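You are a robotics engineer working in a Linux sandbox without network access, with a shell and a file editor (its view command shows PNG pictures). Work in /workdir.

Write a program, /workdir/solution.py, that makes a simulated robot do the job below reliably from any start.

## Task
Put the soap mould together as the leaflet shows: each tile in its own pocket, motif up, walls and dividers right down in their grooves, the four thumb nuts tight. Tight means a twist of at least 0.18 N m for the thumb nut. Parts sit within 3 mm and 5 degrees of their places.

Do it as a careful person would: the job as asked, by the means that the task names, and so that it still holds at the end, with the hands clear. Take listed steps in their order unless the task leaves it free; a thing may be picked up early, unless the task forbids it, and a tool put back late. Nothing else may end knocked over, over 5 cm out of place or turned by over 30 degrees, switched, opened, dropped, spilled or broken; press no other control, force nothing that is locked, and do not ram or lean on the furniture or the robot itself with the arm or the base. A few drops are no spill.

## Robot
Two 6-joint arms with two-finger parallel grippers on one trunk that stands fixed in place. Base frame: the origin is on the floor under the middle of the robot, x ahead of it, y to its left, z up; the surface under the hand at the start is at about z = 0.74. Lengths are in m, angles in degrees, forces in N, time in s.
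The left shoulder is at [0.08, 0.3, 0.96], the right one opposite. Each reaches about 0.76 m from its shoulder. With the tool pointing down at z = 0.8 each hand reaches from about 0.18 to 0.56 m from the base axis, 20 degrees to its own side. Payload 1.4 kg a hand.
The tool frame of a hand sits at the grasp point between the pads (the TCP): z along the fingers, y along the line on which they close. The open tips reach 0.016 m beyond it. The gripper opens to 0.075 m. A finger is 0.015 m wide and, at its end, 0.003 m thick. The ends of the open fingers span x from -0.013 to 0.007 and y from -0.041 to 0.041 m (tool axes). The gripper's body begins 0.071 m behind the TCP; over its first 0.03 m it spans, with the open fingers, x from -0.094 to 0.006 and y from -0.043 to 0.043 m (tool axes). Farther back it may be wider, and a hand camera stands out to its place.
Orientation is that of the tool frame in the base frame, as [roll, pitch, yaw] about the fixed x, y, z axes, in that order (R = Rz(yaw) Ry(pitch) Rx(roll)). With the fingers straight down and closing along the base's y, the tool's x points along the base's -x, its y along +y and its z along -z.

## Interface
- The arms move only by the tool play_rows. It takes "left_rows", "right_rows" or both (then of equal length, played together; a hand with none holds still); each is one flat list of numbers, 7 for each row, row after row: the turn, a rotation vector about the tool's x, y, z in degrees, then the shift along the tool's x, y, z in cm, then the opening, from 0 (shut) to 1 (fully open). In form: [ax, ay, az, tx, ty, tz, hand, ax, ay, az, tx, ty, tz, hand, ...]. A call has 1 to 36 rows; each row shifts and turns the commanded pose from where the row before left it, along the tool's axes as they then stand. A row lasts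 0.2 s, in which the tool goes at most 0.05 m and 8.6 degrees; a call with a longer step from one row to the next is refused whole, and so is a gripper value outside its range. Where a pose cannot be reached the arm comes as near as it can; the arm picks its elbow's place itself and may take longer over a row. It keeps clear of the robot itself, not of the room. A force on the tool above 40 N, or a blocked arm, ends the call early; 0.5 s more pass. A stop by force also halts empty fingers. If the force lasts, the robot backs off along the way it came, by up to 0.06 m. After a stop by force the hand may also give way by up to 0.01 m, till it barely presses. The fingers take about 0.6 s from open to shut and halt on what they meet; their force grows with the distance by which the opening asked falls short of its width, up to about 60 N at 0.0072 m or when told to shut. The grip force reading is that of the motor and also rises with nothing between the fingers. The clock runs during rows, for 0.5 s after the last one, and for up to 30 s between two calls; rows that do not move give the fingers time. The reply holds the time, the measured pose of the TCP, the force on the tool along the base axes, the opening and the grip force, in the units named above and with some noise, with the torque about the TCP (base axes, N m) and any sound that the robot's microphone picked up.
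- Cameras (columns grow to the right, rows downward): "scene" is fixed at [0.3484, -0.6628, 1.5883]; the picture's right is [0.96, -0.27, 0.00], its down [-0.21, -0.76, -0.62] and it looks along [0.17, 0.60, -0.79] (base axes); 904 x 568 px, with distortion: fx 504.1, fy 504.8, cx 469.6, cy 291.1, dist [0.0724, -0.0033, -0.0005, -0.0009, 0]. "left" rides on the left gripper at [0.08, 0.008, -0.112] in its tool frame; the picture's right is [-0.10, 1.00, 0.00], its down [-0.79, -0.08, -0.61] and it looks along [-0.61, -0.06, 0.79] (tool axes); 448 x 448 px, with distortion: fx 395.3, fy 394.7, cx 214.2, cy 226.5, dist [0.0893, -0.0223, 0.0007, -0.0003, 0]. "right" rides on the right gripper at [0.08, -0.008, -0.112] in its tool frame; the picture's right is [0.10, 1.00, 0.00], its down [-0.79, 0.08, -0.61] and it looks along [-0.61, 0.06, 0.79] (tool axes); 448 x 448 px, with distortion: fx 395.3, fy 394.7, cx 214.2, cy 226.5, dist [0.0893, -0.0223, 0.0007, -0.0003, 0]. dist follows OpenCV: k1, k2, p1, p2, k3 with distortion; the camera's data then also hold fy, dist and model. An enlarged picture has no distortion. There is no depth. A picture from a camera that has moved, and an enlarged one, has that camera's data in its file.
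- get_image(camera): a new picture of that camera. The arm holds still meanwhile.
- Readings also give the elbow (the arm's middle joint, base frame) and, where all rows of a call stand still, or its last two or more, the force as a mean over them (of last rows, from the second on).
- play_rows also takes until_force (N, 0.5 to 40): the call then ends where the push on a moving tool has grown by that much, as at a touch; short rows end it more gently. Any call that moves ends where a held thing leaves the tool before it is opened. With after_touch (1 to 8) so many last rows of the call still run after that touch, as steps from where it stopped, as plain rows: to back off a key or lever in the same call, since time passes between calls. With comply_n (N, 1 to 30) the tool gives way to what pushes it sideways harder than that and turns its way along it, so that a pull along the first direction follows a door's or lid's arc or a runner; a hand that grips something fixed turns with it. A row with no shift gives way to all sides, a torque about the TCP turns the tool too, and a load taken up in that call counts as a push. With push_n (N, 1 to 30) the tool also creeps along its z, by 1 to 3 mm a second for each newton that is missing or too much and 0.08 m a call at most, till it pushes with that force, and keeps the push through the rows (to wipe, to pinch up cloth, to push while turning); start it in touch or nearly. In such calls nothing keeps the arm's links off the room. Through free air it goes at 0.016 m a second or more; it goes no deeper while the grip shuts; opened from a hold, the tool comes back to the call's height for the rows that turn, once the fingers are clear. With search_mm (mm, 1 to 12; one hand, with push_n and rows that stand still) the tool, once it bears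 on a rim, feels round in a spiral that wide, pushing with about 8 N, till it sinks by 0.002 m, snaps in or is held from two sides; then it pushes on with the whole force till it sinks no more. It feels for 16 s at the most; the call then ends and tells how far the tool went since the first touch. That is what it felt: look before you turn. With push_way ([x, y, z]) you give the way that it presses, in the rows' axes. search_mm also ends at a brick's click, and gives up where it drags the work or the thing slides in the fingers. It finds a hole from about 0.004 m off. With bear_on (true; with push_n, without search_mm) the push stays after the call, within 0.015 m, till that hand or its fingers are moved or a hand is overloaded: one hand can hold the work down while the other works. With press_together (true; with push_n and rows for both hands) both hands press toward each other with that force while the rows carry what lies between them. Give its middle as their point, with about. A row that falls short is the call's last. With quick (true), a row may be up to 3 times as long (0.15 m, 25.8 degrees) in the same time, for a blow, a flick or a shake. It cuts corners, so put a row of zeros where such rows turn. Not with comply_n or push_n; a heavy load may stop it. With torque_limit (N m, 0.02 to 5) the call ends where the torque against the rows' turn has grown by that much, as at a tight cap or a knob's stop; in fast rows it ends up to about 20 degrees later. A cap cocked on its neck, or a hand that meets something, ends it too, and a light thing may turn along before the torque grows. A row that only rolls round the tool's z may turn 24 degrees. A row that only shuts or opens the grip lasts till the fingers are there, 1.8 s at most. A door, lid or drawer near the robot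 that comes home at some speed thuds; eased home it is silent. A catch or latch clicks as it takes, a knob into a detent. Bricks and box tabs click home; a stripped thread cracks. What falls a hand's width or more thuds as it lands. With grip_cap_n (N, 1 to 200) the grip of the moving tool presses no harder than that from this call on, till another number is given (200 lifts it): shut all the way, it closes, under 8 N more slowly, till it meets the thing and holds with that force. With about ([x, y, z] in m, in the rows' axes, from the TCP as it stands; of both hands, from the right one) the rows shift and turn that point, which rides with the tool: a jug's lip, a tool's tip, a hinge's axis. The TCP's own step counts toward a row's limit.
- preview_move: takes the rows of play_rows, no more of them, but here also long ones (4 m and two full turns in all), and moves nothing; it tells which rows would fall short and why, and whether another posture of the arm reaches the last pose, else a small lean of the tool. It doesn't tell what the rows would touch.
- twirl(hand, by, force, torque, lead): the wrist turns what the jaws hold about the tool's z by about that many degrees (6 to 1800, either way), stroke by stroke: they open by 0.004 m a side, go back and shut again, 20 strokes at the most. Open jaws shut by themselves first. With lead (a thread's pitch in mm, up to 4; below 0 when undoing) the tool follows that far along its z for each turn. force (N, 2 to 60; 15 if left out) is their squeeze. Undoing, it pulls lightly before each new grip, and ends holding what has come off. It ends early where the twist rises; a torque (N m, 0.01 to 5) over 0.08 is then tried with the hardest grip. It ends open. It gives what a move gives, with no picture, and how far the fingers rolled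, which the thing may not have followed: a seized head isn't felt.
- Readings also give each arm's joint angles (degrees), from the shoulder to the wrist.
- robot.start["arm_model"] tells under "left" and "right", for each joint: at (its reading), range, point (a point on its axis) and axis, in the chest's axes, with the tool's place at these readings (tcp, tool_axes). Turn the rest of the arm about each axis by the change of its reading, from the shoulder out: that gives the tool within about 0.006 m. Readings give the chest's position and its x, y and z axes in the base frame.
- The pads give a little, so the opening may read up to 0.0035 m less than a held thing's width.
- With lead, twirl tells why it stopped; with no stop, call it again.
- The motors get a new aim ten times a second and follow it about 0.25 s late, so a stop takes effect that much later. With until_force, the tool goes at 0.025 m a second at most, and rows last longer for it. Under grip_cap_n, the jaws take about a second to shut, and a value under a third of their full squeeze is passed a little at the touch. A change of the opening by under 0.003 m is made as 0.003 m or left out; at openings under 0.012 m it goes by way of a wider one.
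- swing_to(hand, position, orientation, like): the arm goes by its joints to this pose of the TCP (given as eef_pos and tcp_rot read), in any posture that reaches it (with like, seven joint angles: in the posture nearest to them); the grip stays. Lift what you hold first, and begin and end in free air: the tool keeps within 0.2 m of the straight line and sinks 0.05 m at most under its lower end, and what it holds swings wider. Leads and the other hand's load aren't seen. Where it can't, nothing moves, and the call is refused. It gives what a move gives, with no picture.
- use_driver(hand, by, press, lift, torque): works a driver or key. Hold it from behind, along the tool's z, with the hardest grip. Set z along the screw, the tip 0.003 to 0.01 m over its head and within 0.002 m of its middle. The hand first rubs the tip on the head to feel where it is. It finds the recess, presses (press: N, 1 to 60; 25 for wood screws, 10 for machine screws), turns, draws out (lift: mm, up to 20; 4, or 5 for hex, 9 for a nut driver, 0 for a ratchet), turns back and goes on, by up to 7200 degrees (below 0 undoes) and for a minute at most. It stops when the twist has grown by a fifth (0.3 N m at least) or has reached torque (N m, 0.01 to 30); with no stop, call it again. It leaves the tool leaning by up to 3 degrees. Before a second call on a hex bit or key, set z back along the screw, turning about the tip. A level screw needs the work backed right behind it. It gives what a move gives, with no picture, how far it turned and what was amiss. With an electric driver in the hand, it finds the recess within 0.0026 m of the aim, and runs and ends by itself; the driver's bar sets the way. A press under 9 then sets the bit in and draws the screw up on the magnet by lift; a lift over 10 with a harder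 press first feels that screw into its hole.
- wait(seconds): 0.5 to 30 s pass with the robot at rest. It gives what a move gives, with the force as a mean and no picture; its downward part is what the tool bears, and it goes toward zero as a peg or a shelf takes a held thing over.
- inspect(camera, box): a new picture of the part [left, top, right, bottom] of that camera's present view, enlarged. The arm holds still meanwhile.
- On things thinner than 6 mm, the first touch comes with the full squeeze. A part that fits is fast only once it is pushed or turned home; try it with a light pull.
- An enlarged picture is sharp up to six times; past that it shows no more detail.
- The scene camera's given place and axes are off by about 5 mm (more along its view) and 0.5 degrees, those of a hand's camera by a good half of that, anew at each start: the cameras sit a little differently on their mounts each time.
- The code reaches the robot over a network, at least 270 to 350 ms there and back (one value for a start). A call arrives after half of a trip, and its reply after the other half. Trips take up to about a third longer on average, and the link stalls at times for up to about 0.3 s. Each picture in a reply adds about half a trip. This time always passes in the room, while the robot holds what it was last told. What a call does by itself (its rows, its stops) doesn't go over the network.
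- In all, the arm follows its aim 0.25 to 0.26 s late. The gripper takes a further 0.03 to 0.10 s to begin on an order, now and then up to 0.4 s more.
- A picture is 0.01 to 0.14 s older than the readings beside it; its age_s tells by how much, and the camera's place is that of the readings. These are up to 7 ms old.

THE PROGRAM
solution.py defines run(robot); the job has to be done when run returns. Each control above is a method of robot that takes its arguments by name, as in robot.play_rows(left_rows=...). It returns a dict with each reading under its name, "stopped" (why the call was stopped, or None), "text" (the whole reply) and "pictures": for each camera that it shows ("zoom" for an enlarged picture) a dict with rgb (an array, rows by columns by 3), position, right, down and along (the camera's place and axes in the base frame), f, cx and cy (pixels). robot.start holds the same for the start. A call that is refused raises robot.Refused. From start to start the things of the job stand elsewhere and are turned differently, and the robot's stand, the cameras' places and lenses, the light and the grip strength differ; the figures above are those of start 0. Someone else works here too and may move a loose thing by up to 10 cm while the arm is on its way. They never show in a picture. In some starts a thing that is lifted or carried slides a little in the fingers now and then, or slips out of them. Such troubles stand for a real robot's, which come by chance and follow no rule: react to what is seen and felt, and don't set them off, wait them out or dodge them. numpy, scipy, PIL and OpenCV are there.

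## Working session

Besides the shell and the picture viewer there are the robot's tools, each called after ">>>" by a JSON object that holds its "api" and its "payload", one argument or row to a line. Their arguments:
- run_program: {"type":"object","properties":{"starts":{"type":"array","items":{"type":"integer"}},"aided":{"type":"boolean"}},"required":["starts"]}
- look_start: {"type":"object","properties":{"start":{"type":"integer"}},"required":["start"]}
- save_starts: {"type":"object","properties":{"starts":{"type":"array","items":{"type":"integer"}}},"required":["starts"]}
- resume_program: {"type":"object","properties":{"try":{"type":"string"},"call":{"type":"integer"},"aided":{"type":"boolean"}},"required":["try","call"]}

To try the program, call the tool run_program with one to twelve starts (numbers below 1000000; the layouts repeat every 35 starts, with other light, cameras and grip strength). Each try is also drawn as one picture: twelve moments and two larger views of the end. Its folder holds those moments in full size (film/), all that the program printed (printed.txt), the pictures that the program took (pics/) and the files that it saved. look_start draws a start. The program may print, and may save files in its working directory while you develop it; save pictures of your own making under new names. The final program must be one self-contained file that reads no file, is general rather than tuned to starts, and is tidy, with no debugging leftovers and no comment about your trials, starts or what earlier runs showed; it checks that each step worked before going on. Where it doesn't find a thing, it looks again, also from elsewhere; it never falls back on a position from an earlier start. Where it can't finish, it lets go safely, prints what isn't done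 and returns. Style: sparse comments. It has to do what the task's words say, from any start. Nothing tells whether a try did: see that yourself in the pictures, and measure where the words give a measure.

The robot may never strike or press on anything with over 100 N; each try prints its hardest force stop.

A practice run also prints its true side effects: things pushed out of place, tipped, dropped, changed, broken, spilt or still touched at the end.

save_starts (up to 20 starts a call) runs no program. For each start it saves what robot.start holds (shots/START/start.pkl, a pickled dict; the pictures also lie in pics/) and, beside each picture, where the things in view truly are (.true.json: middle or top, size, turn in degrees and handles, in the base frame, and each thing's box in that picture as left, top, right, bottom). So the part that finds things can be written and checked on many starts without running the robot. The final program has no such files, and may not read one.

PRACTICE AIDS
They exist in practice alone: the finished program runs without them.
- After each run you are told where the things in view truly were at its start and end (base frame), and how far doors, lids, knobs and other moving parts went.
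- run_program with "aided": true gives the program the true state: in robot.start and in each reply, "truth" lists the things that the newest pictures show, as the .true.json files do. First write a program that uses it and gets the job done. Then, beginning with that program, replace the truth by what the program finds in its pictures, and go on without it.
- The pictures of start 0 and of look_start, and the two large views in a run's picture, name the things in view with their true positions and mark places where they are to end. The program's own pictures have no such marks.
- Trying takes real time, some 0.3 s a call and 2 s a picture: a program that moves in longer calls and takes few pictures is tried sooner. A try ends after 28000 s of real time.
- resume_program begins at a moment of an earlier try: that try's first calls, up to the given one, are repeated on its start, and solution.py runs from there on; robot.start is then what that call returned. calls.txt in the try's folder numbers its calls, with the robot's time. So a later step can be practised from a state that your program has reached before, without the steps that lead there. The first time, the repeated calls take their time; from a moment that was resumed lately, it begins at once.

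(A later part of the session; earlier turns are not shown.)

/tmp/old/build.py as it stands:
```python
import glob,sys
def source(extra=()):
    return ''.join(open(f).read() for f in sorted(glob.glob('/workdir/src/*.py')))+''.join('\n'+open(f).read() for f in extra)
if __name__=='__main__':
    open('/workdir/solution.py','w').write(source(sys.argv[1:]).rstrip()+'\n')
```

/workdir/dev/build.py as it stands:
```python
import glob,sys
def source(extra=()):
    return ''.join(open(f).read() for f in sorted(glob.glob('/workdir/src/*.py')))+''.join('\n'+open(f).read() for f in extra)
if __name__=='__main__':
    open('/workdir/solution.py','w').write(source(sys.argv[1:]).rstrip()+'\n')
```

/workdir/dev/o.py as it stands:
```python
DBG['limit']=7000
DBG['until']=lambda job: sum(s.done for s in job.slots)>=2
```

>>> {"api": "run_program", "payload": {
  "starts": [165]
}}

```text
start 165: the program ran to its end; ended at 499 s after 225 calls; force stops 0; side effects: none; picture: runs/051_start165/film.png
truly, at the start (base frame, m): mould base middle [0.533, -0.073, 0.786], turned -96.0 degrees; pink motif tile middle [0.472, -0.372, 0.747], turned 82.0 degrees; yellow motif tile middle [0.383, -0.471, 0.747], turned -92.0 degrees; teal motif tile middle [0.525, -0.283, 0.747], turned 83.0 degrees; purple motif tile middle [0.437, -0.259, 0.747], turned -90.0 degrees; orange motif tile middle [0.505, -0.544, 0.747], turned -13.0 degrees; blue motif tile middle [0.373, -0.364, 0.747], turned 92.0 degrees; long wall middle [0.368, 0.226, 0.765], turned 95.0 degrees; end wall middle [0.49, 0.229, 0.765], turned 98.0 degrees; cross divider middle [0.681, 0.194, 0.771], turned -109.0 degrees; clamp bar middle [0.768, -0.127, 0.745], turned 101.0 degrees;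 long wall middle [0.436, 0.264, 0.765], turned 93.0 degrees; end wall middle [0.567, 0.199, 0.765], turned -103.0 degrees; cross divider middle [0.718, 0.181, 0.771], turned -109.0 degrees; clamp bar middle [0.711, -0.325, 0.745], turned 179.0 degrees; long divider middle [0.643, 0.207, 0.771], turned -109.0 degrees
truly, at the end (base frame, m): mould base middle [0.446, -0.04, 0.786], turned -86.0 degrees; pink motif tile middle [0.472, -0.372, 0.747], turned 82.0 degrees; yellow motif tile middle [0.485, -0.038, 0.762], turned -86.0 degrees; teal motif tile middle [0.55, -0.3, 0.747], turned 83.0 degrees; purple motif tile middle [0.437, -0.259, 0.747], turned -90.0 degrees; orange motif tile middle [0.408, -0.043, 0.762], turned 94.0 degrees; blue motif tile middle [0.373, -0.364, 0.747], turned 92.0 degrees; long wall middle [0.368, 0.226, 0.765], turned 95.0 degrees; end wall middle [0.49, 0.229, 0.765], turned 98.0 degrees; cross divider middle [0.681, 0.194, 0.771], turned -109.0 degrees; clamp bar middle [0.768, -0.127, 0.745], turned 101.0 degrees; long wall middle [0.436, 0.264, 0.765], turned 93.0 degrees; end wall middle [0.567, 0.199, 0.765], turned -103.0 degrees; cross divider middle [0.718, 0.181, 0.771], turned -109.0 degrees; clamp bar middle [0.711, -0.325, 0.745], turned 179.0 degrees; long divider middle [0.643, 0.207, 0.771], turned -109.0 degrees
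   misfit [ 0.5  0.4  1.3 -0.1  0.2  0.1] xy 0.5 z 1.1..1.4
[222 390s]    misfit [-0.5  0.6  1.1 -0.  -0.   0.3] xy 0.8 z 1.1..1.1
[225 392s]  fit watch 0.81/1188 base 0.80/846 [-0.7 -0.2  0.   0.   0.   0. ] [-0.3 -0.8  1.1  0.1  0.1  0.1] [ 0.7  0.1 -0.2  0.  -0.1 -0. ]
[225 392s]    misfit [-0.1  0.3 -0.1 -0.4 -0.1  0.3] xy 0.5 z -0.4..0.1
[225 392s] stop
[225 392s] END 2 done; MB 257 cpu 68
                                                                                                                                                                                                                                                                                                                                                                                                                                                                                                                                                                                                                                                                                                                                                                                                                                                                                                                                                                                                                                                                                                                                                                                                                                                                                                                                                                                                                                                                                                                                                                                                                                                                                                                                                                                                                                                                                                                                                                                                                                                                                  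                                                                                                  .
```

```bash
cd /workdir && printf "DBG['limit']=7000\n" > dev/o.py && python dev/build.py dev/debug.py dev/main.py dev/o.py && rm -rf /tmp/src_052 && cp -r src /tmp/src_052; df -h /workdir | tail -1; du -sh runs; free -m
```

```text
/dev/vda        252G   11G   71G  13% /
8.8G	runs
               total        used        free      shared  buff/cache   available
Mem:            3984         410        3468          13         399        3574
Swap:              0           0           0
```

>>> {"api": "run_program", "payload": {
  "starts": [175,176,177,199,202,203,205,206,208,209]
}}

```text
start 175: the program ran to its end; ended at 1871 s after 942 calls; force stops 0; side effects: none; picture: runs/052_start175/film.png
truly, at the start (base frame, m): mould base middle [0.473, 0.01, 0.786], turned -91.0 degrees; pink motif tile middle [0.427, -0.271, 0.747], turned -91.0 degrees; yellow motif tile middle [0.348, -0.412, 0.747], turned 116.0 degrees; teal motif tile middle [0.441, -0.185, 0.747], turned 20.0 degrees; purple motif tile middle [0.351, -0.167, 0.747], turned -99.0 degrees; orange motif tile middle [0.467, -0.384, 0.747], turned -172.0 degrees; blue motif tile middle [0.33, -0.288, 0.747], turned -3.0 degrees; long wall middle [0.342, 0.332, 0.765], turned -92.0 degrees; end wall middle [0.45, 0.329, 0.765], turned 86.0 degrees; cross divider middle [0.592, 0.322, 0.771], turned -95.0 degrees; clamp bar middle [0.564, -0.263, 0.745], turned -89.0 degrees; long wall middle [0.399, 0.298, 0.765], turned 87.0 degrees; end wall middle [0.494, 0.348, 0.765], turned -97.0 degrees; cross divider middle [0.632, 0.319, 0.771], turned -95.0 degrees;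 clamp bar middle [0.672, -0.072, 0.745], turned 79.0 degrees; long divider middle [0.553, 0.325, 0.771], turned -95.0 degrees
truly, at the end (base frame, m): mould base middle [0.451, 0.02, 0.786], turned -88.0 degrees; pink motif tile middle [0.487, 0.078, 0.762], turned -87.0 degrees; yellow motif tile middle [0.489, 0.021, 0.762], turned 92.0 degrees; teal motif tile middle [0.492, -0.036, 0.762], turned -87.0 degrees; purple motif tile middle [0.411, 0.075, 0.762], turned -87.0 degrees; orange motif tile middle [0.413, 0.018, 0.762], turned -88.0 degrees; blue motif tile middle [0.415, -0.039, 0.762], turned 92.0 degrees; long wall middle [0.535, 0.023, 0.785], turned 92.0 degrees; end wall middle [0.456, -0.07, 0.785], turned 2.0 degrees; cross divider middle [0.453, -0.009, 0.785], turned -177.0 degrees; clamp bar middle [0.455, -0.084, 0.815], turned 2.0 degrees; long wall middle [0.368, 0.016, 0.785], turned -88.0 degrees; end wall middle [0.447, 0.109, 0.785], turned -178.0 degrees; cross divider middle [0.451, 0.047, 0.785], turned -178.0 degrees; clamp bar middle [0.446, 0.123, 0.815], turned 2.0 degrees; long divider middle [0.452, 0.019, 0.785], turned -88.0 degrees
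0.01, 0.08] w 23.2 59.5
[934 2789s]   twist True 0.45 [-0.03, 0.26, 0.04] w 23.2 59.6
[935 2797s]   twist True 0.45 [0.2, -0.05, 0.06] w 23.2 59.7
[936 2806s]   twist True 0.45 [0.03, 0.16, 0.03] w 23.2 60.1
[937 2815s]   twist True 0.45 [0.18, -0.29, 0.12] w 23.2 60.2
[938 2826s]   twist True 0.45 [0.1, -0.09, 0.43] w 23.2 60.1
The mould is put together.
[942 2834s] END 19 done; MB 212 cpu 187
                                                                                                                                                                                                                                                                                                                                                                                                                                                                                                                                                                                                                                                                                                                                                                                                                                                                                                                                                                                                                                                                                                                                                                                                                                                                                                                                                                                                                                                                                                                                                                                                                                                                                                                                                                                                                                                                                                                                                                                                                                                                                  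                                                                                                  .

start 176: the program ran to its end; ended at 1921 s after 953 calls; force stops 0; side effects: none; picture: runs/052_start176/film.png
truly, at the start (base frame, m): mould base middle [0.468, -0.07, 0.786], turned -98.0 degrees; pink motif tile middle [0.427, -0.388, 0.747], turned -16.0 degrees; yellow motif tile middle [0.309, -0.552, 0.747], turned -43.0 degrees; teal motif tile middle [0.44, -0.258, 0.747], turned -90.0 degrees; purple motif tile middle [0.297, -0.284, 0.747], turned -112.0 degrees; orange motif tile middle [0.409, -0.545, 0.747], turned 178.0 degrees; blue motif tile middle [0.312, -0.399, 0.747], turned -20.0 degrees; long wall middle [0.284, 0.182, 0.765], turned -98.0 degrees; end wall middle [0.4, 0.251, 0.765], turned 88.0 degrees; cross divider middle [0.589, 0.23, 0.771], turned -107.0 degrees; clamp bar middle [0.546, -0.376, 0.745], turned 83.0 degrees; long wall middle [0.342, 0.226, 0.765], turned 86.0 degrees; end wall middle [0.463, 0.218, 0.765], turned -85.0 degrees; cross divider middle [0.627, 0.218, 0.771], turned -107.0 degrees; clamp bar middle [0.657, -0.204, 0.745], turned -83.0 degrees; long divider middle [0.551, 0.241, 0.771], turned -107.0 degrees
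truly, at the end (base frame, m): mould base middle [0.441, -0.033, 0.786], turned -83.0 degrees; pink motif tile middle [0.472, 0.029, 0.762], turned -83.0 degrees; yellow motif tile middle [0.479, -0.028, 0.762], turned 97.0 degrees; teal motif tile middle [0.486, -0.085, 0.762], turned -83.0 degrees; purple motif tile middle [0.396, 0.019, 0.762], turned -83.0 degrees; orange motif tile middle [0.403, -0.037, 0.762], turned -83.0 degrees; blue motif tile middle [0.409, -0.094, 0.762], turned 97.0 degrees; long wall middle [0.358, -0.043, 0.785], turned -83.0 degrees; end wall middle [0.431, 0.055, 0.785], turned -173.0 degrees; cross divider middle [0.438, -0.005, 0.785], turned -173.0 degrees; clamp bar middle [0.454, -0.136, 0.815], turned -173.0 degrees; long wall middle [0.524, -0.023, 0.785], turned 97.0 degrees; end wall middle [0.452, -0.122, 0.785], turned 7.0 degrees; cross divider middle [0.445, -0.061, 0.785], turned -173.0 degrees; clamp bar middle [0.428, 0.07, 0.815], turned 7.0 degrees; long divider middle [0.441, -0.033, 0.785], turned 97.0 degrees
 grew by the amount asked; the commanded pose is now the measured one
[949 2876s] TEXT ["right joints allow a turn about the tool's z of: [10.0, -230.0]", 'stopped in row 8 (right hand): the torque grew by the amount asked; the commanded pose is now the measured one']
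[949 2876s]   twist True 0.45 [0.07, 0.31, -0.06] w 23.5 54.9
The mould is put together.
[953 2884s] END 19 done; MB 199 cpu 173
                                                                                                                                                                                                                                                                                                                                                                                                                                                                                                                                                                                                                                                                                                                                                                                                                                                                                                                                                                                                                                                                                                                                                                                                                                                                                                                                                                                                                                                                                                                                                                                                                                                                                                                                                                                                                                                                                                                                                                                                                                                                                                                                                                                    .

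start 177: the program ran to its end; ended at 1946 s after 1015 calls; force stops 0; side effects: none; picture: runs/052_start177/film.png
truly, at the start (base frame, m): mould base middle [0.523, 0.044, 0.786], turned -90.0 degrees; pink motif tile middle [0.43, -0.283, 0.747], turned -118.0 degrees; yellow motif tile middle [0.34, -0.407, 0.747], turned 48.0 degrees; teal motif tile middle [0.46, -0.188, 0.747], turned 12.0 degrees; purple motif tile middle [0.355, -0.142, 0.747], turned 133.0 degrees; orange motif tile middle [0.479, -0.412, 0.747], turned 15.0 degrees; blue motif tile middle [0.33, -0.282, 0.747], turned -28.0 degrees; long wall middle [0.349, 0.406, 0.765], turned -92.0 degrees; end wall middle [0.539, 0.367, 0.765], turned 93.0 degrees; cross divider middle [0.648, 0.276, 0.771], turned -114.0 degrees; clamp bar middle [0.546, -0.245, 0.745], turned -93.0 degrees; long wall middle [0.404, 0.312, 0.765], turned 88.0 degrees; end wall middle [0.455, 0.289, 0.765], turned -87.0 degrees; cross divider middle [0.685, 0.26, 0.771], turned -114.0 degrees; clamp bar middle [0.665, -0.202, 0.745], turned -78.0 degrees; long divider middle [0.612, 0.293, 0.771], turned -114.0 degrees
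truly, at the end (base frame, m): mould base middle [0.437, 0.03, 0.786], turned -86.0 degrees; pink motif tile middle [0.472, 0.09, 0.762], turned -86.0 degrees; yellow motif tile middle [0.475, 0.033, 0.762], turned 94.0 degrees; teal motif tile middle [0.48, -0.025, 0.762], turned 94.0 degrees; purple motif tile middle [0.394, 0.085, 0.762], turned 94.0 degrees; orange motif tile middle [0.399, 0.028, 0.762], turned 94.0 degrees; blue motif tile middle [0.402, -0.03, 0.762], turned -86.0 degrees; long wall middle [0.521, 0.035, 0.785], turned 94.0 degrees; end wall middle [0.432, 0.119, 0.785], turned -176.0 degrees; cross divider middle [0.436, 0.059, 0.785], turned -176.0 degrees; clamp bar middle [0.443, -0.075, 0.815], turned 4.0 degrees; long wall middle [0.353, 0.024, 0.785], turned -86.0 degrees; end wall middle [0.444, -0.059, 0.785], turned 4.0 degrees; cross divider middle [0.44, 0.001, 0.785], turned -176.0 degrees; clamp bar middle [0.431, 0.133, 0.815], turned 4.0 degrees; long divider middle [0.438, 0.03, 0.785], turned 94.0 degrees
 0.03] w 23.4 59.2
[1007 2721s]   twist True 0.45 [-0.17, 0.12, 0.03] w 23.4 58.8
[1008 2730s]   twist True 0.45 [-0.06, 0.17, 0.06] w 23.1 59.0
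[1009 2738s]   twist True 0.45 [0.11, -0.1, 0.03] w 23.1 59.0
[1010 2747s]   twist True 0.45 [0.02, 0.16, 0.08] w 23.4 58.7
[1011 2758s]   twist True 0.45 [0.1, 0.07, 0.56] w 23.4 59.2
The mould is put together.
[1015 2766s] END 19 done; MB 250 cpu 178
                                                                                                                                                                                                                                                                                                                                                                                                                                                                                                                                                                                                                                                                                                                                                                                                                                                                                                                                                                                                                                                                                                                                                                                                                                                                                                                                                                                                                                                                                                                                                                                                                                                                                                                                                                                                                                                                                                                                                                                                                                                                                                                                                                                    .

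start 199: the program ran to its end; ended at 1795 s after 916 calls; force stops 0; side effects: none; picture: runs/052_start199/film.png
truly, at the start (base frame, m): mould base middle [0.411, 0.028, 0.786], turned -79.0 degrees; pink motif tile middle [0.367, -0.293, 0.747], turned -78.0 degrees; yellow motif tile middle [0.246, -0.431, 0.747], turned 57.0 degrees; teal motif tile middle [0.376, -0.21, 0.747], turned 103.0 degrees; purple motif tile middle [0.269, -0.195, 0.747], turned 116.0 degrees; orange motif tile middle [0.406, -0.485, 0.747], turned -80.0 degrees; blue motif tile middle [0.263, -0.307, 0.747], turned -101.0 degrees; long wall middle [0.23, 0.346, 0.765], turned -90.0 degrees; end wall middle [0.341, 0.325, 0.765], turned 79.0 degrees; cross divider middle [0.501, 0.289, 0.771], turned -118.0 degrees; clamp bar middle [0.503, -0.26, 0.745], turned -82.0 degrees; long wall middle [0.291, 0.318, 0.765], turned 92.0 degrees; end wall middle [0.389, 0.344, 0.765], turned -87.0 degrees; cross divider middle [0.537, 0.27, 0.771], turned -118.0 degrees; clamp bar middle [0.592, -0.073, 0.745], turned -97.0 degrees; long divider middle [0.466, 0.307, 0.771], turned -118.0 degrees
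truly, at the end (base frame, m): mould base middle [0.412, 0.028, 0.786], turned -79.0 degrees; pink motif tile middle [0.439, 0.092, 0.762], turned -79.0 degrees; yellow motif tile middle [0.449, 0.036, 0.762], turned -79.0 degrees; teal motif tile middle [0.461, -0.021, 0.762], turned 101.0 degrees; purple motif tile middle [0.363, 0.077, 0.762], turned 101.0 degrees; orange motif tile middle [0.374, 0.02, 0.762], turned -79.0 degrees; blue motif tile middle [0.385, -0.035, 0.762], turned -79.0 degrees; long wall middle [0.494, 0.044, 0.785], turned 101.0 degrees; end wall middle [0.395, 0.115, 0.785], turned -169.0 degrees; cross divider middle [0.407, 0.056, 0.785], turned -169.0 degrees; clamp bar middle [0.432, -0.075, 0.815], turned -169.0 degrees; long wall middle [0.33, 0.012, 0.785], turned -79.0 degrees; end wall middle [0.43, -0.059, 0.785], turned 11.0 degrees; cross divider middle [0.418, 0.0, 0.785], turned -169.0 degrees; clamp bar middle [0.392, 0.129, 0.815], turned -169.0 degrees; long divider middle [0.412, 0.028, 0.785], turned 101.0 degrees
, 0.04] w 23.7 56.2
[908 2586s]   twist True 0.45 [-0.21, -0.18, 0.05] w 23.7 55.8
[909 2595s]   twist True 0.45 [-0.11, -0.14, 0.05] w 23.4 55.7
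[910 2604s]   twist True 0.45 [-0.17, 0.26, 0.05] w 23.4 56.1
[911 2613s]   twist True 0.45 [0.1, -0.15, 0.06] w 23.4 56.0
[912 2623s]   twist True 0.45 [0.05, -0.26, 0.38] w 23.4 56.2
The mould is put together.
[916 2631s] END 19 done; MB 226 cpu 163
                                                                                                                                                                                                                                                                                                                                                                                                                                                                                                                                                                                                                                                                                                                                                                                                                                                                                                                                                                                                                                                                                                                                                                                                                                                                                                                                                                                                                                                                                                                                                                                                                                                                                                                                                                                                                                                                                                                                                                                                                                                                                                                                                                                    .

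start 202: the program ran to its end; ended at 2204 s after 1048 calls; force stops 0; side effects: none; picture: runs/052_start202/film.png
truly, at the start (base frame, m): mould base middle [0.601, 0.011, 0.786], turned -96.0 degrees; pink motif tile middle [0.515, -0.342, 0.747], turned -61.0 degrees; yellow motif tile middle [0.332, -0.488, 0.747], turned 3.0 degrees; teal motif tile middle [0.469, -0.229, 0.747], turned 49.0 degrees; purple motif tile middle [0.364, -0.209, 0.747], turned -87.0 degrees; orange motif tile middle [0.5, -0.476, 0.747], turned -18.0 degrees; blue motif tile middle [0.394, -0.366, 0.747], turned 112.0 degrees; long wall middle [0.339, 0.289, 0.765], turned -98.0 degrees; end wall middle [0.437, 0.227, 0.765], turned 93.0 degrees; cross divider middle [0.606, 0.309, 0.771], turned -54.0 degrees; clamp bar middle [0.649, -0.212, 0.745], turned 152.0 degrees; long wall middle [0.39, 0.27, 0.765], turned 90.0 degrees; end wall middle [0.48, 0.278, 0.765], turned -94.0 degrees; cross divider middle [0.638, 0.332, 0.771], turned -54.0 degrees; clamp bar middle [0.669, -0.382, 0.745], turned -27.0 degrees; long divider middle [0.573, 0.286, 0.771], turned -54.0 degrees
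truly, at the end (base frame, m): mould base middle [0.464, -0.002, 0.786], turned -88.0 degrees; orange motif tile middle [0.425, -0.002, 0.762], turned 92.0 degrees; long wall middle [0.381, -0.005, 0.785], turned -88.0 degrees; end wall middle [0.462, 0.087, 0.785], turned -178.0 degrees; cross divider middle [0.466, -0.031, 0.785], turned 2.0 degrees; clamp bar middle [0.461, 0.103, 0.815], turned -178.0 degrees; long wall middle [0.548, 0.001, 0.785], turned 92.0 degrees; end wall middle [0.468, -0.091, 0.785], turned 2.0 degrees; cross divider middle [0.464, 0.027, 0.785], turned 2.0 degrees; clamp bar middle [0.468, -0.107, 0.815], turned 2.0 degrees; long divider middle [0.465, -0.002, 0.785], turned -88.0 degrees; thumb nut middle [0.544, 0.105, 0.827], turned -17.0 degrees; thumb nut middle [0.384, -0.109, 0.827], turned 21.0 degrees; thumb nut middle [0.377, 0.099, 0.827], turned -143.0 degrees; thumb nut middle [0.551, -0.103, 0.827], turned -115.0 degrees; divider block middle [0.61, 0.312, 0.75], turned -54.0 degrees
 by the amount asked; the commanded pose is now the measured one
[1044 3137s] TEXT ["right joints allow a turn about the tool's z of: [180.0, -60.0]", 'stopped in row 6 (right hand): the torque grew by the amount asked; the commanded pose is now the measured one']
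[1044 3137s]   twist True 0.45 [-0.03, -0.14, -0.01] w 23.5 53.6
The mould is put together.
[1048 3144s] END 19 done; MB 277 cpu 266
                                                                                                                                                                                                                                                                                                                                                                                                                                                                                                                                                                                                                                                                                                                                                                                                                                                                                                                                                                                                                                                                                                                                                                                                                                                                                                                                                                                                                                                                                                                                                                                                                                                                                                                                                                                                                                                                                                                                                                                                                                                                                                                                                                                    .

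start 203: the program ran to its end; ended at 1892 s after 963 calls; force stops 0; side effects: none; picture: runs/052_start203/film.png
truly, at the start (base frame, m): mould base middle [0.503, 0.043, 0.786], turned 80.0 degrees; pink motif tile middle [0.509, -0.281, 0.747], turned -133.0 degrees; yellow motif tile middle [0.27, -0.366, 0.747], turned -20.0 degrees; teal motif tile middle [0.407, -0.208, 0.747], turned 124.0 degrees; orange motif tile middle [0.39, -0.3, 0.747], turned 105.0 degrees; blue motif tile middle [0.287, -0.228, 0.747], turned 95.0 degrees; long wall middle [0.272, 0.359, 0.765], turned -82.0 degrees; end wall middle [0.387, 0.391, 0.765], turned 91.0 degrees; cross divider middle [0.548, 0.376, 0.771], turned -73.0 degrees; clamp bar middle [0.494, -0.39, 0.745], turned -176.0 degrees; long wall middle [0.35, 0.34, 0.765], turned 91.0 degrees; end wall middle [0.427, 0.39, 0.765], turned -98.0 degrees; cross divider middle [0.586, 0.388, 0.771], turned -73.0 degrees; clamp bar middle [0.675, -0.265, 0.745], turned 95.0 degrees; long divider middle [0.51, 0.364, 0.771], turned -73.0 degrees; thumb nut middle [0.278, 0.184, 0.747], turned 122.0 degrees
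truly, at the end (base frame, m): mould base middle [0.446, 0.018, 0.786], turned 94.0 degrees; pink motif tile middle [0.411, -0.042, 0.762], turned -86.0 degrees; yellow motif tile middle [0.408, 0.015, 0.762], turned -86.0 degrees; teal motif tile middle [0.403, 0.072, 0.762], turned 94.0 degrees; purple motif tile middle [0.487, -0.037, 0.762], turned 94.0 degrees; orange motif tile middle [0.484, 0.02, 0.762], turned 94.0 degrees; blue motif tile middle [0.48, 0.077, 0.762], turned -86.0 degrees; long wall middle [0.362, 0.012, 0.785], turned -86.0 degrees; end wall middle [0.44, 0.106, 0.785], turned -176.0 degrees; cross divider middle [0.448, -0.011, 0.785], turned 4.0 degrees; clamp bar middle [0.453, -0.086, 0.815], turned -176.0 degrees; long wall middle [0.529, 0.023, 0.785], turned 94.0 degrees; end wall middle [0.45, -0.071, 0.785], turned 4.0 degrees; cross divider middle [0.444, 0.046, 0.785], turned -176.0 degrees; clamp bar middle [0.44, 0.121, 0.815], turned 4.0 degrees; long divider middle [0.445, 0.018, 0.785], turned -87.0 degrees
 grew by the amount asked; the commanded pose is now the measured one
[959 2775s] TEXT ["right joints allow a turn about the tool's z of: [120.0, -110.0]", 'stopped in row 7 (right hand): the torque grew by the amount asked; the commanded pose is now the measured one']
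[959 2775s]   twist True 0.45 [0.16, 0.06, 0.04] w 23.3 58.9
The mould is put together.
[963 2781s] END 19 done; MB 252 cpu 175
                                                                                                                                                                                                                                                                                                                                                                                                                                                                                                                                                                                                                                                                                                                                                                                                                                                                                                                                                                                                                                                                                                                                                                                                                                                                                                                                                                                                                                                                                                                                                                                                                                                                                                                                                                                                                                                                                                                                                                                                                                                                                                                                                                                    .

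start 205: the program ran to its end; ended at 3264 s after 1498 calls; force stops 0; side effects: sm nut0 on the floor; picture: runs/052_start205/film.png
truly, at the start (base frame, m): mould base middle [0.411, 0.027, 0.786], turned -92.0 degrees; pink motif tile middle [0.36, -0.271, 0.747], turned -110.0 degrees; yellow motif tile middle [0.237, -0.458, 0.747], turned -27.0 degrees; teal motif tile middle [0.397, -0.157, 0.747], turned -77.0 degrees; purple motif tile middle [0.244, -0.191, 0.747], turned -107.0 degrees; orange motif tile middle [0.354, -0.382, 0.747], turned 36.0 degrees; blue motif tile middle [0.254, -0.298, 0.747], turned 174.0 degrees; long wall middle [0.223, 0.301, 0.765], turned 80.0 degrees; end wall middle [0.345, 0.367, 0.765], turned 84.0 degrees; cross divider middle [0.555, 0.344, 0.771], turned -57.0 degrees; clamp bar middle [0.55, -0.319, 0.745], turned 72.0 degrees; long wall middle [0.294, 0.324, 0.765], turned 87.0 degrees; end wall middle [0.409, 0.284, 0.765], turned -70.0 degrees; cross divider middle [0.588, 0.366, 0.771], turned -57.0 degrees; clamp bar middle [0.598, -0.026, 0.745], turned 92.0 degrees; long divider middle [0.521, 0.322, 0.771], turned -57.0 degrees
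truly, at the end (base frame, m): mould base middle [0.411, 0.027, 0.786], turned -92.0 degrees; pink motif tile middle [0.452, 0.083, 0.762], turned -92.0 degrees; yellow motif tile middle [0.449, 0.026, 0.762], turned 87.0 degrees; teal motif tile middle [0.447, -0.032, 0.762], turned -92.0 degrees; purple motif tile middle [0.375, 0.086, 0.762], turned -92.0 degrees; orange motif tile middle [0.372, 0.028, 0.762], turned 88.0 degrees; blue motif tile middle [0.37, -0.029, 0.762], turned 88.0 degrees; long wall middle [0.494, 0.023, 0.785], turned 88.0 degrees; end wall middle [0.415, 0.116, 0.785], turned 177.0 degrees; cross divider middle [0.41, -0.002, 0.785], turned -2.0 degrees; clamp bar middle [0.406, -0.077, 0.815], turned -2.0 degrees; long wall middle [0.328, 0.03, 0.785], turned -92.0 degrees; end wall middle [0.408, -0.062, 0.785], turned -3.0 degrees; cross divider middle [0.412, 0.055, 0.785], turned -2.0 degrees; clamp bar middle [0.415, 0.13, 0.815], turned -2.0 degrees; long divider middle [0.412, 0.027, 0.785], turned -92.0 degrees
o be seen
[1375 3304s] > recover
[1375 3304s] > return_rack
[1375 3304s] > search
[1435 3428s]   found LOST ['nut']
Trouble: the nut is nowhere to be seen
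[1435 3428s] > recover
[1435 3428s] > return_rack
[1435 3428s] > search
[1497 3551s]   found LOST ['nut']
Trouble: the nut is nowhere to be seen
[1497 3551s] > recover
Not done: nut is not in its place
[1498 3557s] END 18 done; MB 270 cpu 383
                                                                                                                                                                                                                                                                                                                                                                                                                                                                                                                                                                                                                                                                                                                                                                                                                                                                                                                                                                                                                                                                                                                                                                                                                                                                                                                                                                                                                                                                                                                                                                                                                                                                                                                                                                                                                                                                                                                                                                                                                                                                                                                                                                                    .

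start 206: the program ran to its end; ended at 2217 s after 1068 calls; force stops 0; side effects: none; picture: runs/052_start206/film.png
truly, at the start (base frame, m): mould base middle [0.552, -0.076, 0.786], turned -1.0 degrees; pink motif tile middle [0.447, -0.392, 0.747], turned -88.0 degrees; yellow motif tile middle [0.407, -0.554, 0.747], turned -60.0 degrees; teal motif tile middle [0.486, -0.294, 0.747], turned -75.0 degrees; purple motif tile middle [0.355, -0.272, 0.747], turned 59.0 degrees; orange motif tile middle [0.474, -0.462, 0.747], turned -86.0 degrees; blue motif tile middle [0.349, -0.414, 0.747], turned 122.0 degrees; long wall middle [0.339, 0.215, 0.765], turned -88.0 degrees; end wall middle [0.441, 0.174, 0.765], turned 80.0 degrees; cross divider middle [0.625, 0.131, 0.771], turned -91.0 degrees; clamp bar middle [0.598, -0.421, 0.745], turned -90.0 degrees; long wall middle [0.387, 0.168, 0.765], turned 90.0 degrees; end wall middle [0.502, 0.172, 0.765], turned -84.0 degrees; cross divider middle [0.665, 0.13, 0.771], turned -91.0 degrees; clamp bar middle [0.783, -0.386, 0.745], turned 90.0 degrees; long divider middle [0.585, 0.132, 0.771], turned -91.0 degrees
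truly, at the end (base frame, m): mould base middle [0.467, -0.029, 0.786], turned -3.0 degrees; pink motif tile middle [0.412, 0.013, 0.762], turned -3.0 degrees; yellow motif tile middle [0.469, 0.01, 0.762], turned -3.0 degrees; teal motif tile middle [0.526, 0.007, 0.762], turned -3.0 degrees; purple motif tile middle [0.408, -0.064, 0.762], turned 178.0 degrees; orange motif tile middle [0.464, -0.066, 0.762], turned -3.0 degrees; blue motif tile middle [0.522, -0.07, 0.762], turned 177.0 degrees; long wall middle [0.463, -0.113, 0.785], turned -3.0 degrees; end wall middle [0.556, -0.033, 0.785], turned 87.0 degrees; cross divider middle [0.496, -0.029, 0.785], turned -93.0 degrees; clamp bar middle [0.363, -0.023, 0.815], turned -93.0 degrees; long wall middle [0.471, 0.055, 0.785], turned 177.0 degrees; end wall middle [0.378, -0.024, 0.785], turned -93.0 degrees; cross divider middle [0.439, -0.027, 0.785], turned -93.0 degrees; clamp bar middle [0.572, -0.034, 0.815], turned -93.0 degrees; long divider middle [0.467, -0.028, 0.785], turned -3.0 degrees
ack 0.00/0 [ 0.  0.  0.  0.  0. -0.]|base 0.16/6 [ 1.2 -4.2  0.   0.   0.  -0.3] [ 0.9  0.2  0.6  0.4 -0.1 -0.3]
[1066 2681s] > lose base(0.476,-0.028,0.740,-4)
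[1066 2681s] !! in drag_base the base is not where it was
Trouble: the base is not where it was
[1066 2681s] > recover
Not done: nut is not tight; nut is not in its place; nut is not in its place
[1068 2684s] END 16 done; MB 251 cpu 315
                                                                                                                                                                                                                                                                                                                                                                                                                                                                                                                                                                                                                                                                                                                                                                                                                                                                                                                                                                                                                                                                                                                                                                                                                                                                                                                                                                                                                                                                                                                                                                                                                                                                                                                                                                                                                                                                                                                                                                                                                                                                                                                                                                                    .

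start 208: the program ran to its end; ended at 1958 s after 940 calls; force stops 0; side effects: none; picture: runs/052_start208/film.png
truly, at the start (base frame, m): mould base middle [0.475, 0.037, 0.786], turned -98.0 degrees; pink motif tile middle [0.427, -0.31, 0.747], turned -152.0 degrees; yellow motif tile middle [0.283, -0.361, 0.747], turned -42.0 degrees; teal motif tile middle [0.398, -0.187, 0.747], turned -67.0 degrees; purple motif tile middle [0.305, -0.169, 0.747], turned -1.0 degrees; orange motif tile middle [0.479, -0.439, 0.747], turned 92.0 degrees; blue motif tile middle [0.308, -0.261, 0.747], turned 6.0 degrees; long wall middle [0.277, 0.321, 0.765], turned -93.0 degrees; end wall middle [0.399, 0.333, 0.765], turned 88.0 degrees; cross divider middle [0.578, 0.297, 0.771], turned -100.0 degrees; clamp bar middle [0.545, -0.235, 0.745], turned 77.0 degrees; long wall middle [0.348, 0.342, 0.765], turned 85.0 degrees; end wall middle [0.462, 0.356, 0.765], turned -71.0 degrees; cross divider middle [0.618, 0.29, 0.771], turned -100.0 degrees; clamp bar middle [0.644, -0.17, 0.745], turned 94.0 degrees; long divider middle [0.539, 0.304, 0.771], turned -100.0 degrees
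truly, at the end (base frame, m): mould base middle [0.45, 0.02, 0.786], turned -86.0 degrees; pink motif tile middle [0.485, 0.08, 0.762], turned -86.0 degrees; yellow motif tile middle [0.489, 0.023, 0.762], turned -86.0 degrees; teal motif tile middle [0.492, -0.034, 0.762], turned -86.0 degrees; purple motif tile middle [0.408, 0.074, 0.762], turned -86.0 degrees; blue motif tile middle [0.415, -0.04, 0.762], turned 94.0 degrees; long wall middle [0.533, 0.026, 0.785], turned 94.0 degrees; end wall middle [0.457, -0.069, 0.785], turned 4.0 degrees; cross divider middle [0.452, -0.009, 0.785], turned -176.0 degrees; clamp bar middle [0.458, -0.084, 0.815], turned 4.0 degrees; long wall middle [0.367, 0.015, 0.785], turned -86.0 degrees; end wall middle [0.445, 0.109, 0.785], turned -176.0 degrees; cross divider middle [0.449, 0.049, 0.785], turned -177.0 degrees; clamp bar middle [0.444, 0.123, 0.815], turned 4.0 degrees; long divider middle [0.451, 0.02, 0.785], turned 94.0 degrees; thumb nut middle [0.541, -0.078, 0.827], turned -76.0 degrees
0.04, -0.01, 0.07] w 23.6 56.3
[929 2954s]   twist True 0.45 [0.02, -0.07, 0.02] w 23.5 56.7
[930 2962s]   twist True 0.45 [0.08, -0.21, 0.09] w 23.5 55.9
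[933 2968s]  fit follow_nut 0.65/747 base 0.74/49 [ 0.6 -0.2  0.   0.   0.   0.1] [ 0.2 -0.   0.4 -0.  -0.1  0. ]
[936 2983s]   twist True 0.45 [-0.03, -0.18, 0.4] w 23.8 56.1
The mould is put together.
[940 2989s] END 19 done; MB 227 cpu 222
                                                                                                                                                                                                                                                                                                                                                                                                                                                                                                                                                                                                                                                                                                                                                                                                                                                                                                                                                                                                                                                                                                                                                                                                                                                                                                                                                                                                                                                                                                                                                                                                                                                                                                                                                                                                                                                                                                                                                                                                                                                                                                                                                                                    .

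start 209: the program ran to its end; ended at 2284 s after 1142 calls; force stops 0; side effects: none; picture: runs/052_start209/film.png
truly, at the start (base frame, m): mould base middle [0.497, 0.056, 0.786], turned -6.0 degrees; pink motif tile middle [0.402, -0.261, 0.747], turned -80.0 degrees; yellow motif tile middle [0.308, -0.478, 0.747], turned 47.0 degrees; teal motif tile middle [0.499, -0.105, 0.747], turned -79.0 degrees; purple motif tile middle [0.291, -0.171, 0.747], turned -160.0 degrees; orange motif tile middle [0.343, -0.381, 0.747], turned -60.0 degrees; blue motif tile middle [0.306, -0.277, 0.747], turned -27.0 degrees; long wall middle [0.274, 0.357, 0.765], turned -87.0 degrees; end wall middle [0.359, 0.277, 0.765], turned 85.0 degrees; cross divider middle [0.557, 0.285, 0.771], turned -121.0 degrees; clamp bar middle [0.502, -0.317, 0.745], turned -96.0 degrees; long wall middle [0.315, 0.362, 0.765], turned 90.0 degrees; end wall middle [0.419, 0.305, 0.765], turned -88.0 degrees; cross divider middle [0.591, 0.264, 0.771], turned -121.0 degrees; clamp bar middle [0.652, -0.314, 0.745], turned -165.0 degrees; long divider middle [0.523, 0.306, 0.771], turned -121.0 degrees
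truly, at the end (base frame, m): mould base middle [0.462, 0.06, 0.786], turned -21.0 degrees; pink motif tile middle [0.423, 0.117, 0.762], turned -22.0 degrees; yellow motif tile middle [0.476, 0.096, 0.762], turned 159.0 degrees; teal motif tile middle [0.529, 0.074, 0.762], turned -21.0 degrees; purple motif tile middle [0.395, 0.045, 0.762], turned -22.0 degrees; orange motif tile middle [0.447, 0.025, 0.762], turned -21.0 degrees; blue motif tile middle [0.501, 0.003, 0.762], turned -21.0 degrees; long wall middle [0.431, -0.018, 0.785], turned -21.0 degrees; end wall middle [0.379, 0.093, 0.785], turned -112.0 degrees; cross divider middle [0.436, 0.071, 0.785], turned 68.0 degrees; clamp bar middle [0.366, 0.099, 0.815], turned -111.0 degrees; long wall middle [0.493, 0.137, 0.785], turned 158.0 degrees; end wall middle [0.545, 0.027, 0.785], turned 68.0 degrees; cross divider middle [0.489, 0.05, 0.785], turned 68.0 degrees; clamp bar middle [0.558, 0.023, 0.815], turned -111.0 degrees; long divider middle [0.462, 0.06, 0.785], turned 159.0 degrees
rag_base the hands cannot take hold of the base
Trouble: the hands cannot take hold of the base
[1141 3080s] > recover
[1141 3080s] > arrange
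[1141 3080s] > drag_base (0.427,0.079,0.740,-12)
[1141 3080s] !! in drag_base the hands cannot take hold of the base
Trouble: the hands cannot take hold of the base
[1141 3080s] > recover
Not done: nut is not tight
[1142 3086s] END 18 done; MB 258 cpu 238
                                                                                                                                                                                                                                                                                                                                                                                                                                                                                                                                                                                                                                                                                                                                                                                                                                                                                                                                                                                                                                                                                                                                                                                                                                                                                                                                                                                                                                                                                                                                                                                                                                                                                                                                                                                                                                                                                                                                                                                                                                                                                                                                                                                    .
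```

```bash
cd /workdir; cat dev/lg.sh; for s in 175 176 177 199 202 203 205 206 208 209; do echo "== $s"; grep -E '!!|STOPPED' runs/052_start$s/printed.txt | grep -v 'torque grew\|push grew\|push on' | cut -c1-130 | awk '{k=$0; sub(/^\[[^]]*\] /,"",k); if(k!=p) print; p=k}' | head -14; done
```

```text
#!/bin/bash
# lg.sh run start from to [grep -v pattern]
awk -v a=$3 -v b=$4 '{n=substr($1,2)+0} /^\[/&&n>=a&&n<=b' /workdir/runs/$1_start$2/printed.txt | grep -v "${5:-zzzz}" | sed 's/  */ /g; s/\[ /[/g; s/-0\. /0 /g; s/0\. /0 /g' | cut -c1-${W:-170}
== 175
[112 318s] STOPPED play_rows stopped in row 8 (right hand): the held thing left the tool; the commanded pose is now the measured o
[112 318s] !! in place the orange slipped out of the fingers
== 176
[182 424s] !! in pick the purple is not where it was
== 177
[514 1069s] !! in pick the left arm cannot reach there
== 199
[98 262s] !! in pick the hand does not get down to the pink
== 202
[128 477s] !! in put_down the nut is not where it was
[487 1207s] !! in pick the hand does not get down to the cross divider
== 203
[452 982s] !! in pick the cross divider is not where it was
[544 1211s] !! in slide the bar is not where it was
== 205
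[171 423s] !! in place the pink does not go home
[363 854s] !! in place the right arm cannot reach there
[438 1014s] !! in place the pink does not go home
[677 1413s] STOPPED play_rows stopped in row 3 (left hand): the held thing left the tool; the commanded pose is now the measured o
[677 1413s] !! in pick the end wall slipped out of the fingers
[692 1442s] STOPPED play_rows stopped in row 6 (left hand): the held thing left the tool; the commanded pose is now the measured o
[692 1442s] !! in place the end wall slipped out of the fingers
[955 1925s] STOPPED play_rows stopped in row 6 (left hand): the held thing left the tool; the commanded pose is now the measured o
[955 1925s] !! in place the nut slipped out of the fingers
== 206
[241 493s] STOPPED play_rows stopped in row 1 (right hand): the held thing left the tool; the commanded pose is now the measured o
[241 493s] !! in place the teal slipped out of the fingers
[368 747s] STOPPED play_rows stopped in row 10 (left hand): the held thing left the tool; the commanded pose is now the measured o
[368 747s] !! in place the long wall slipped out of the fingers
[510 1096s] !! in slide the rack is not where it was
[579 1261s] STOPPED play_rows stopped in row 7 (left hand): the force on the tool changed by as much as was asked; the commanded p
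[582 1271s] STOPPED play_rows stopped in row 5 (left hand): the force on the tool changed by as much as was asked; the commanded p
[606 1337s] STOPPED play_rows stopped in row 2 (left hand): the held thing left the tool; the commanded pose is now the measured o
[606 1337s] !! in pick the cross divider slipped out of the fingers
[641 1426s] STOPPED play_rows stopped in row 8 (left hand): the force on the tool changed by as much as was asked; the commanded p
[656 1472s] !! in slide the left arm cannot reach there
[738 1621s] !! in slide the bar is not where it was
[956 2380s] !! in tighten the fingers do not get round the nut
[989 2471s] !! in drag_base the base is not where it was
== 208
== 209
[190 436s] !! in pick the pink is not where it was
[584 1261s] STOPPED play_rows stopped in row 4 (right hand): the held thing left the tool; the commanded pose is now the measured 
[584 1261s] !! in place the bar slipped out of the fingers
[731 1741s] !! in place the nut is not where it should be
[1004 2710s] !! in scrutinise the nut is not where it seemed to be
[1124 3035s] !! in tighten the fingers do not get round the nut
[1141 3080s] !! in drag_base the hands cannot take hold of the base
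```

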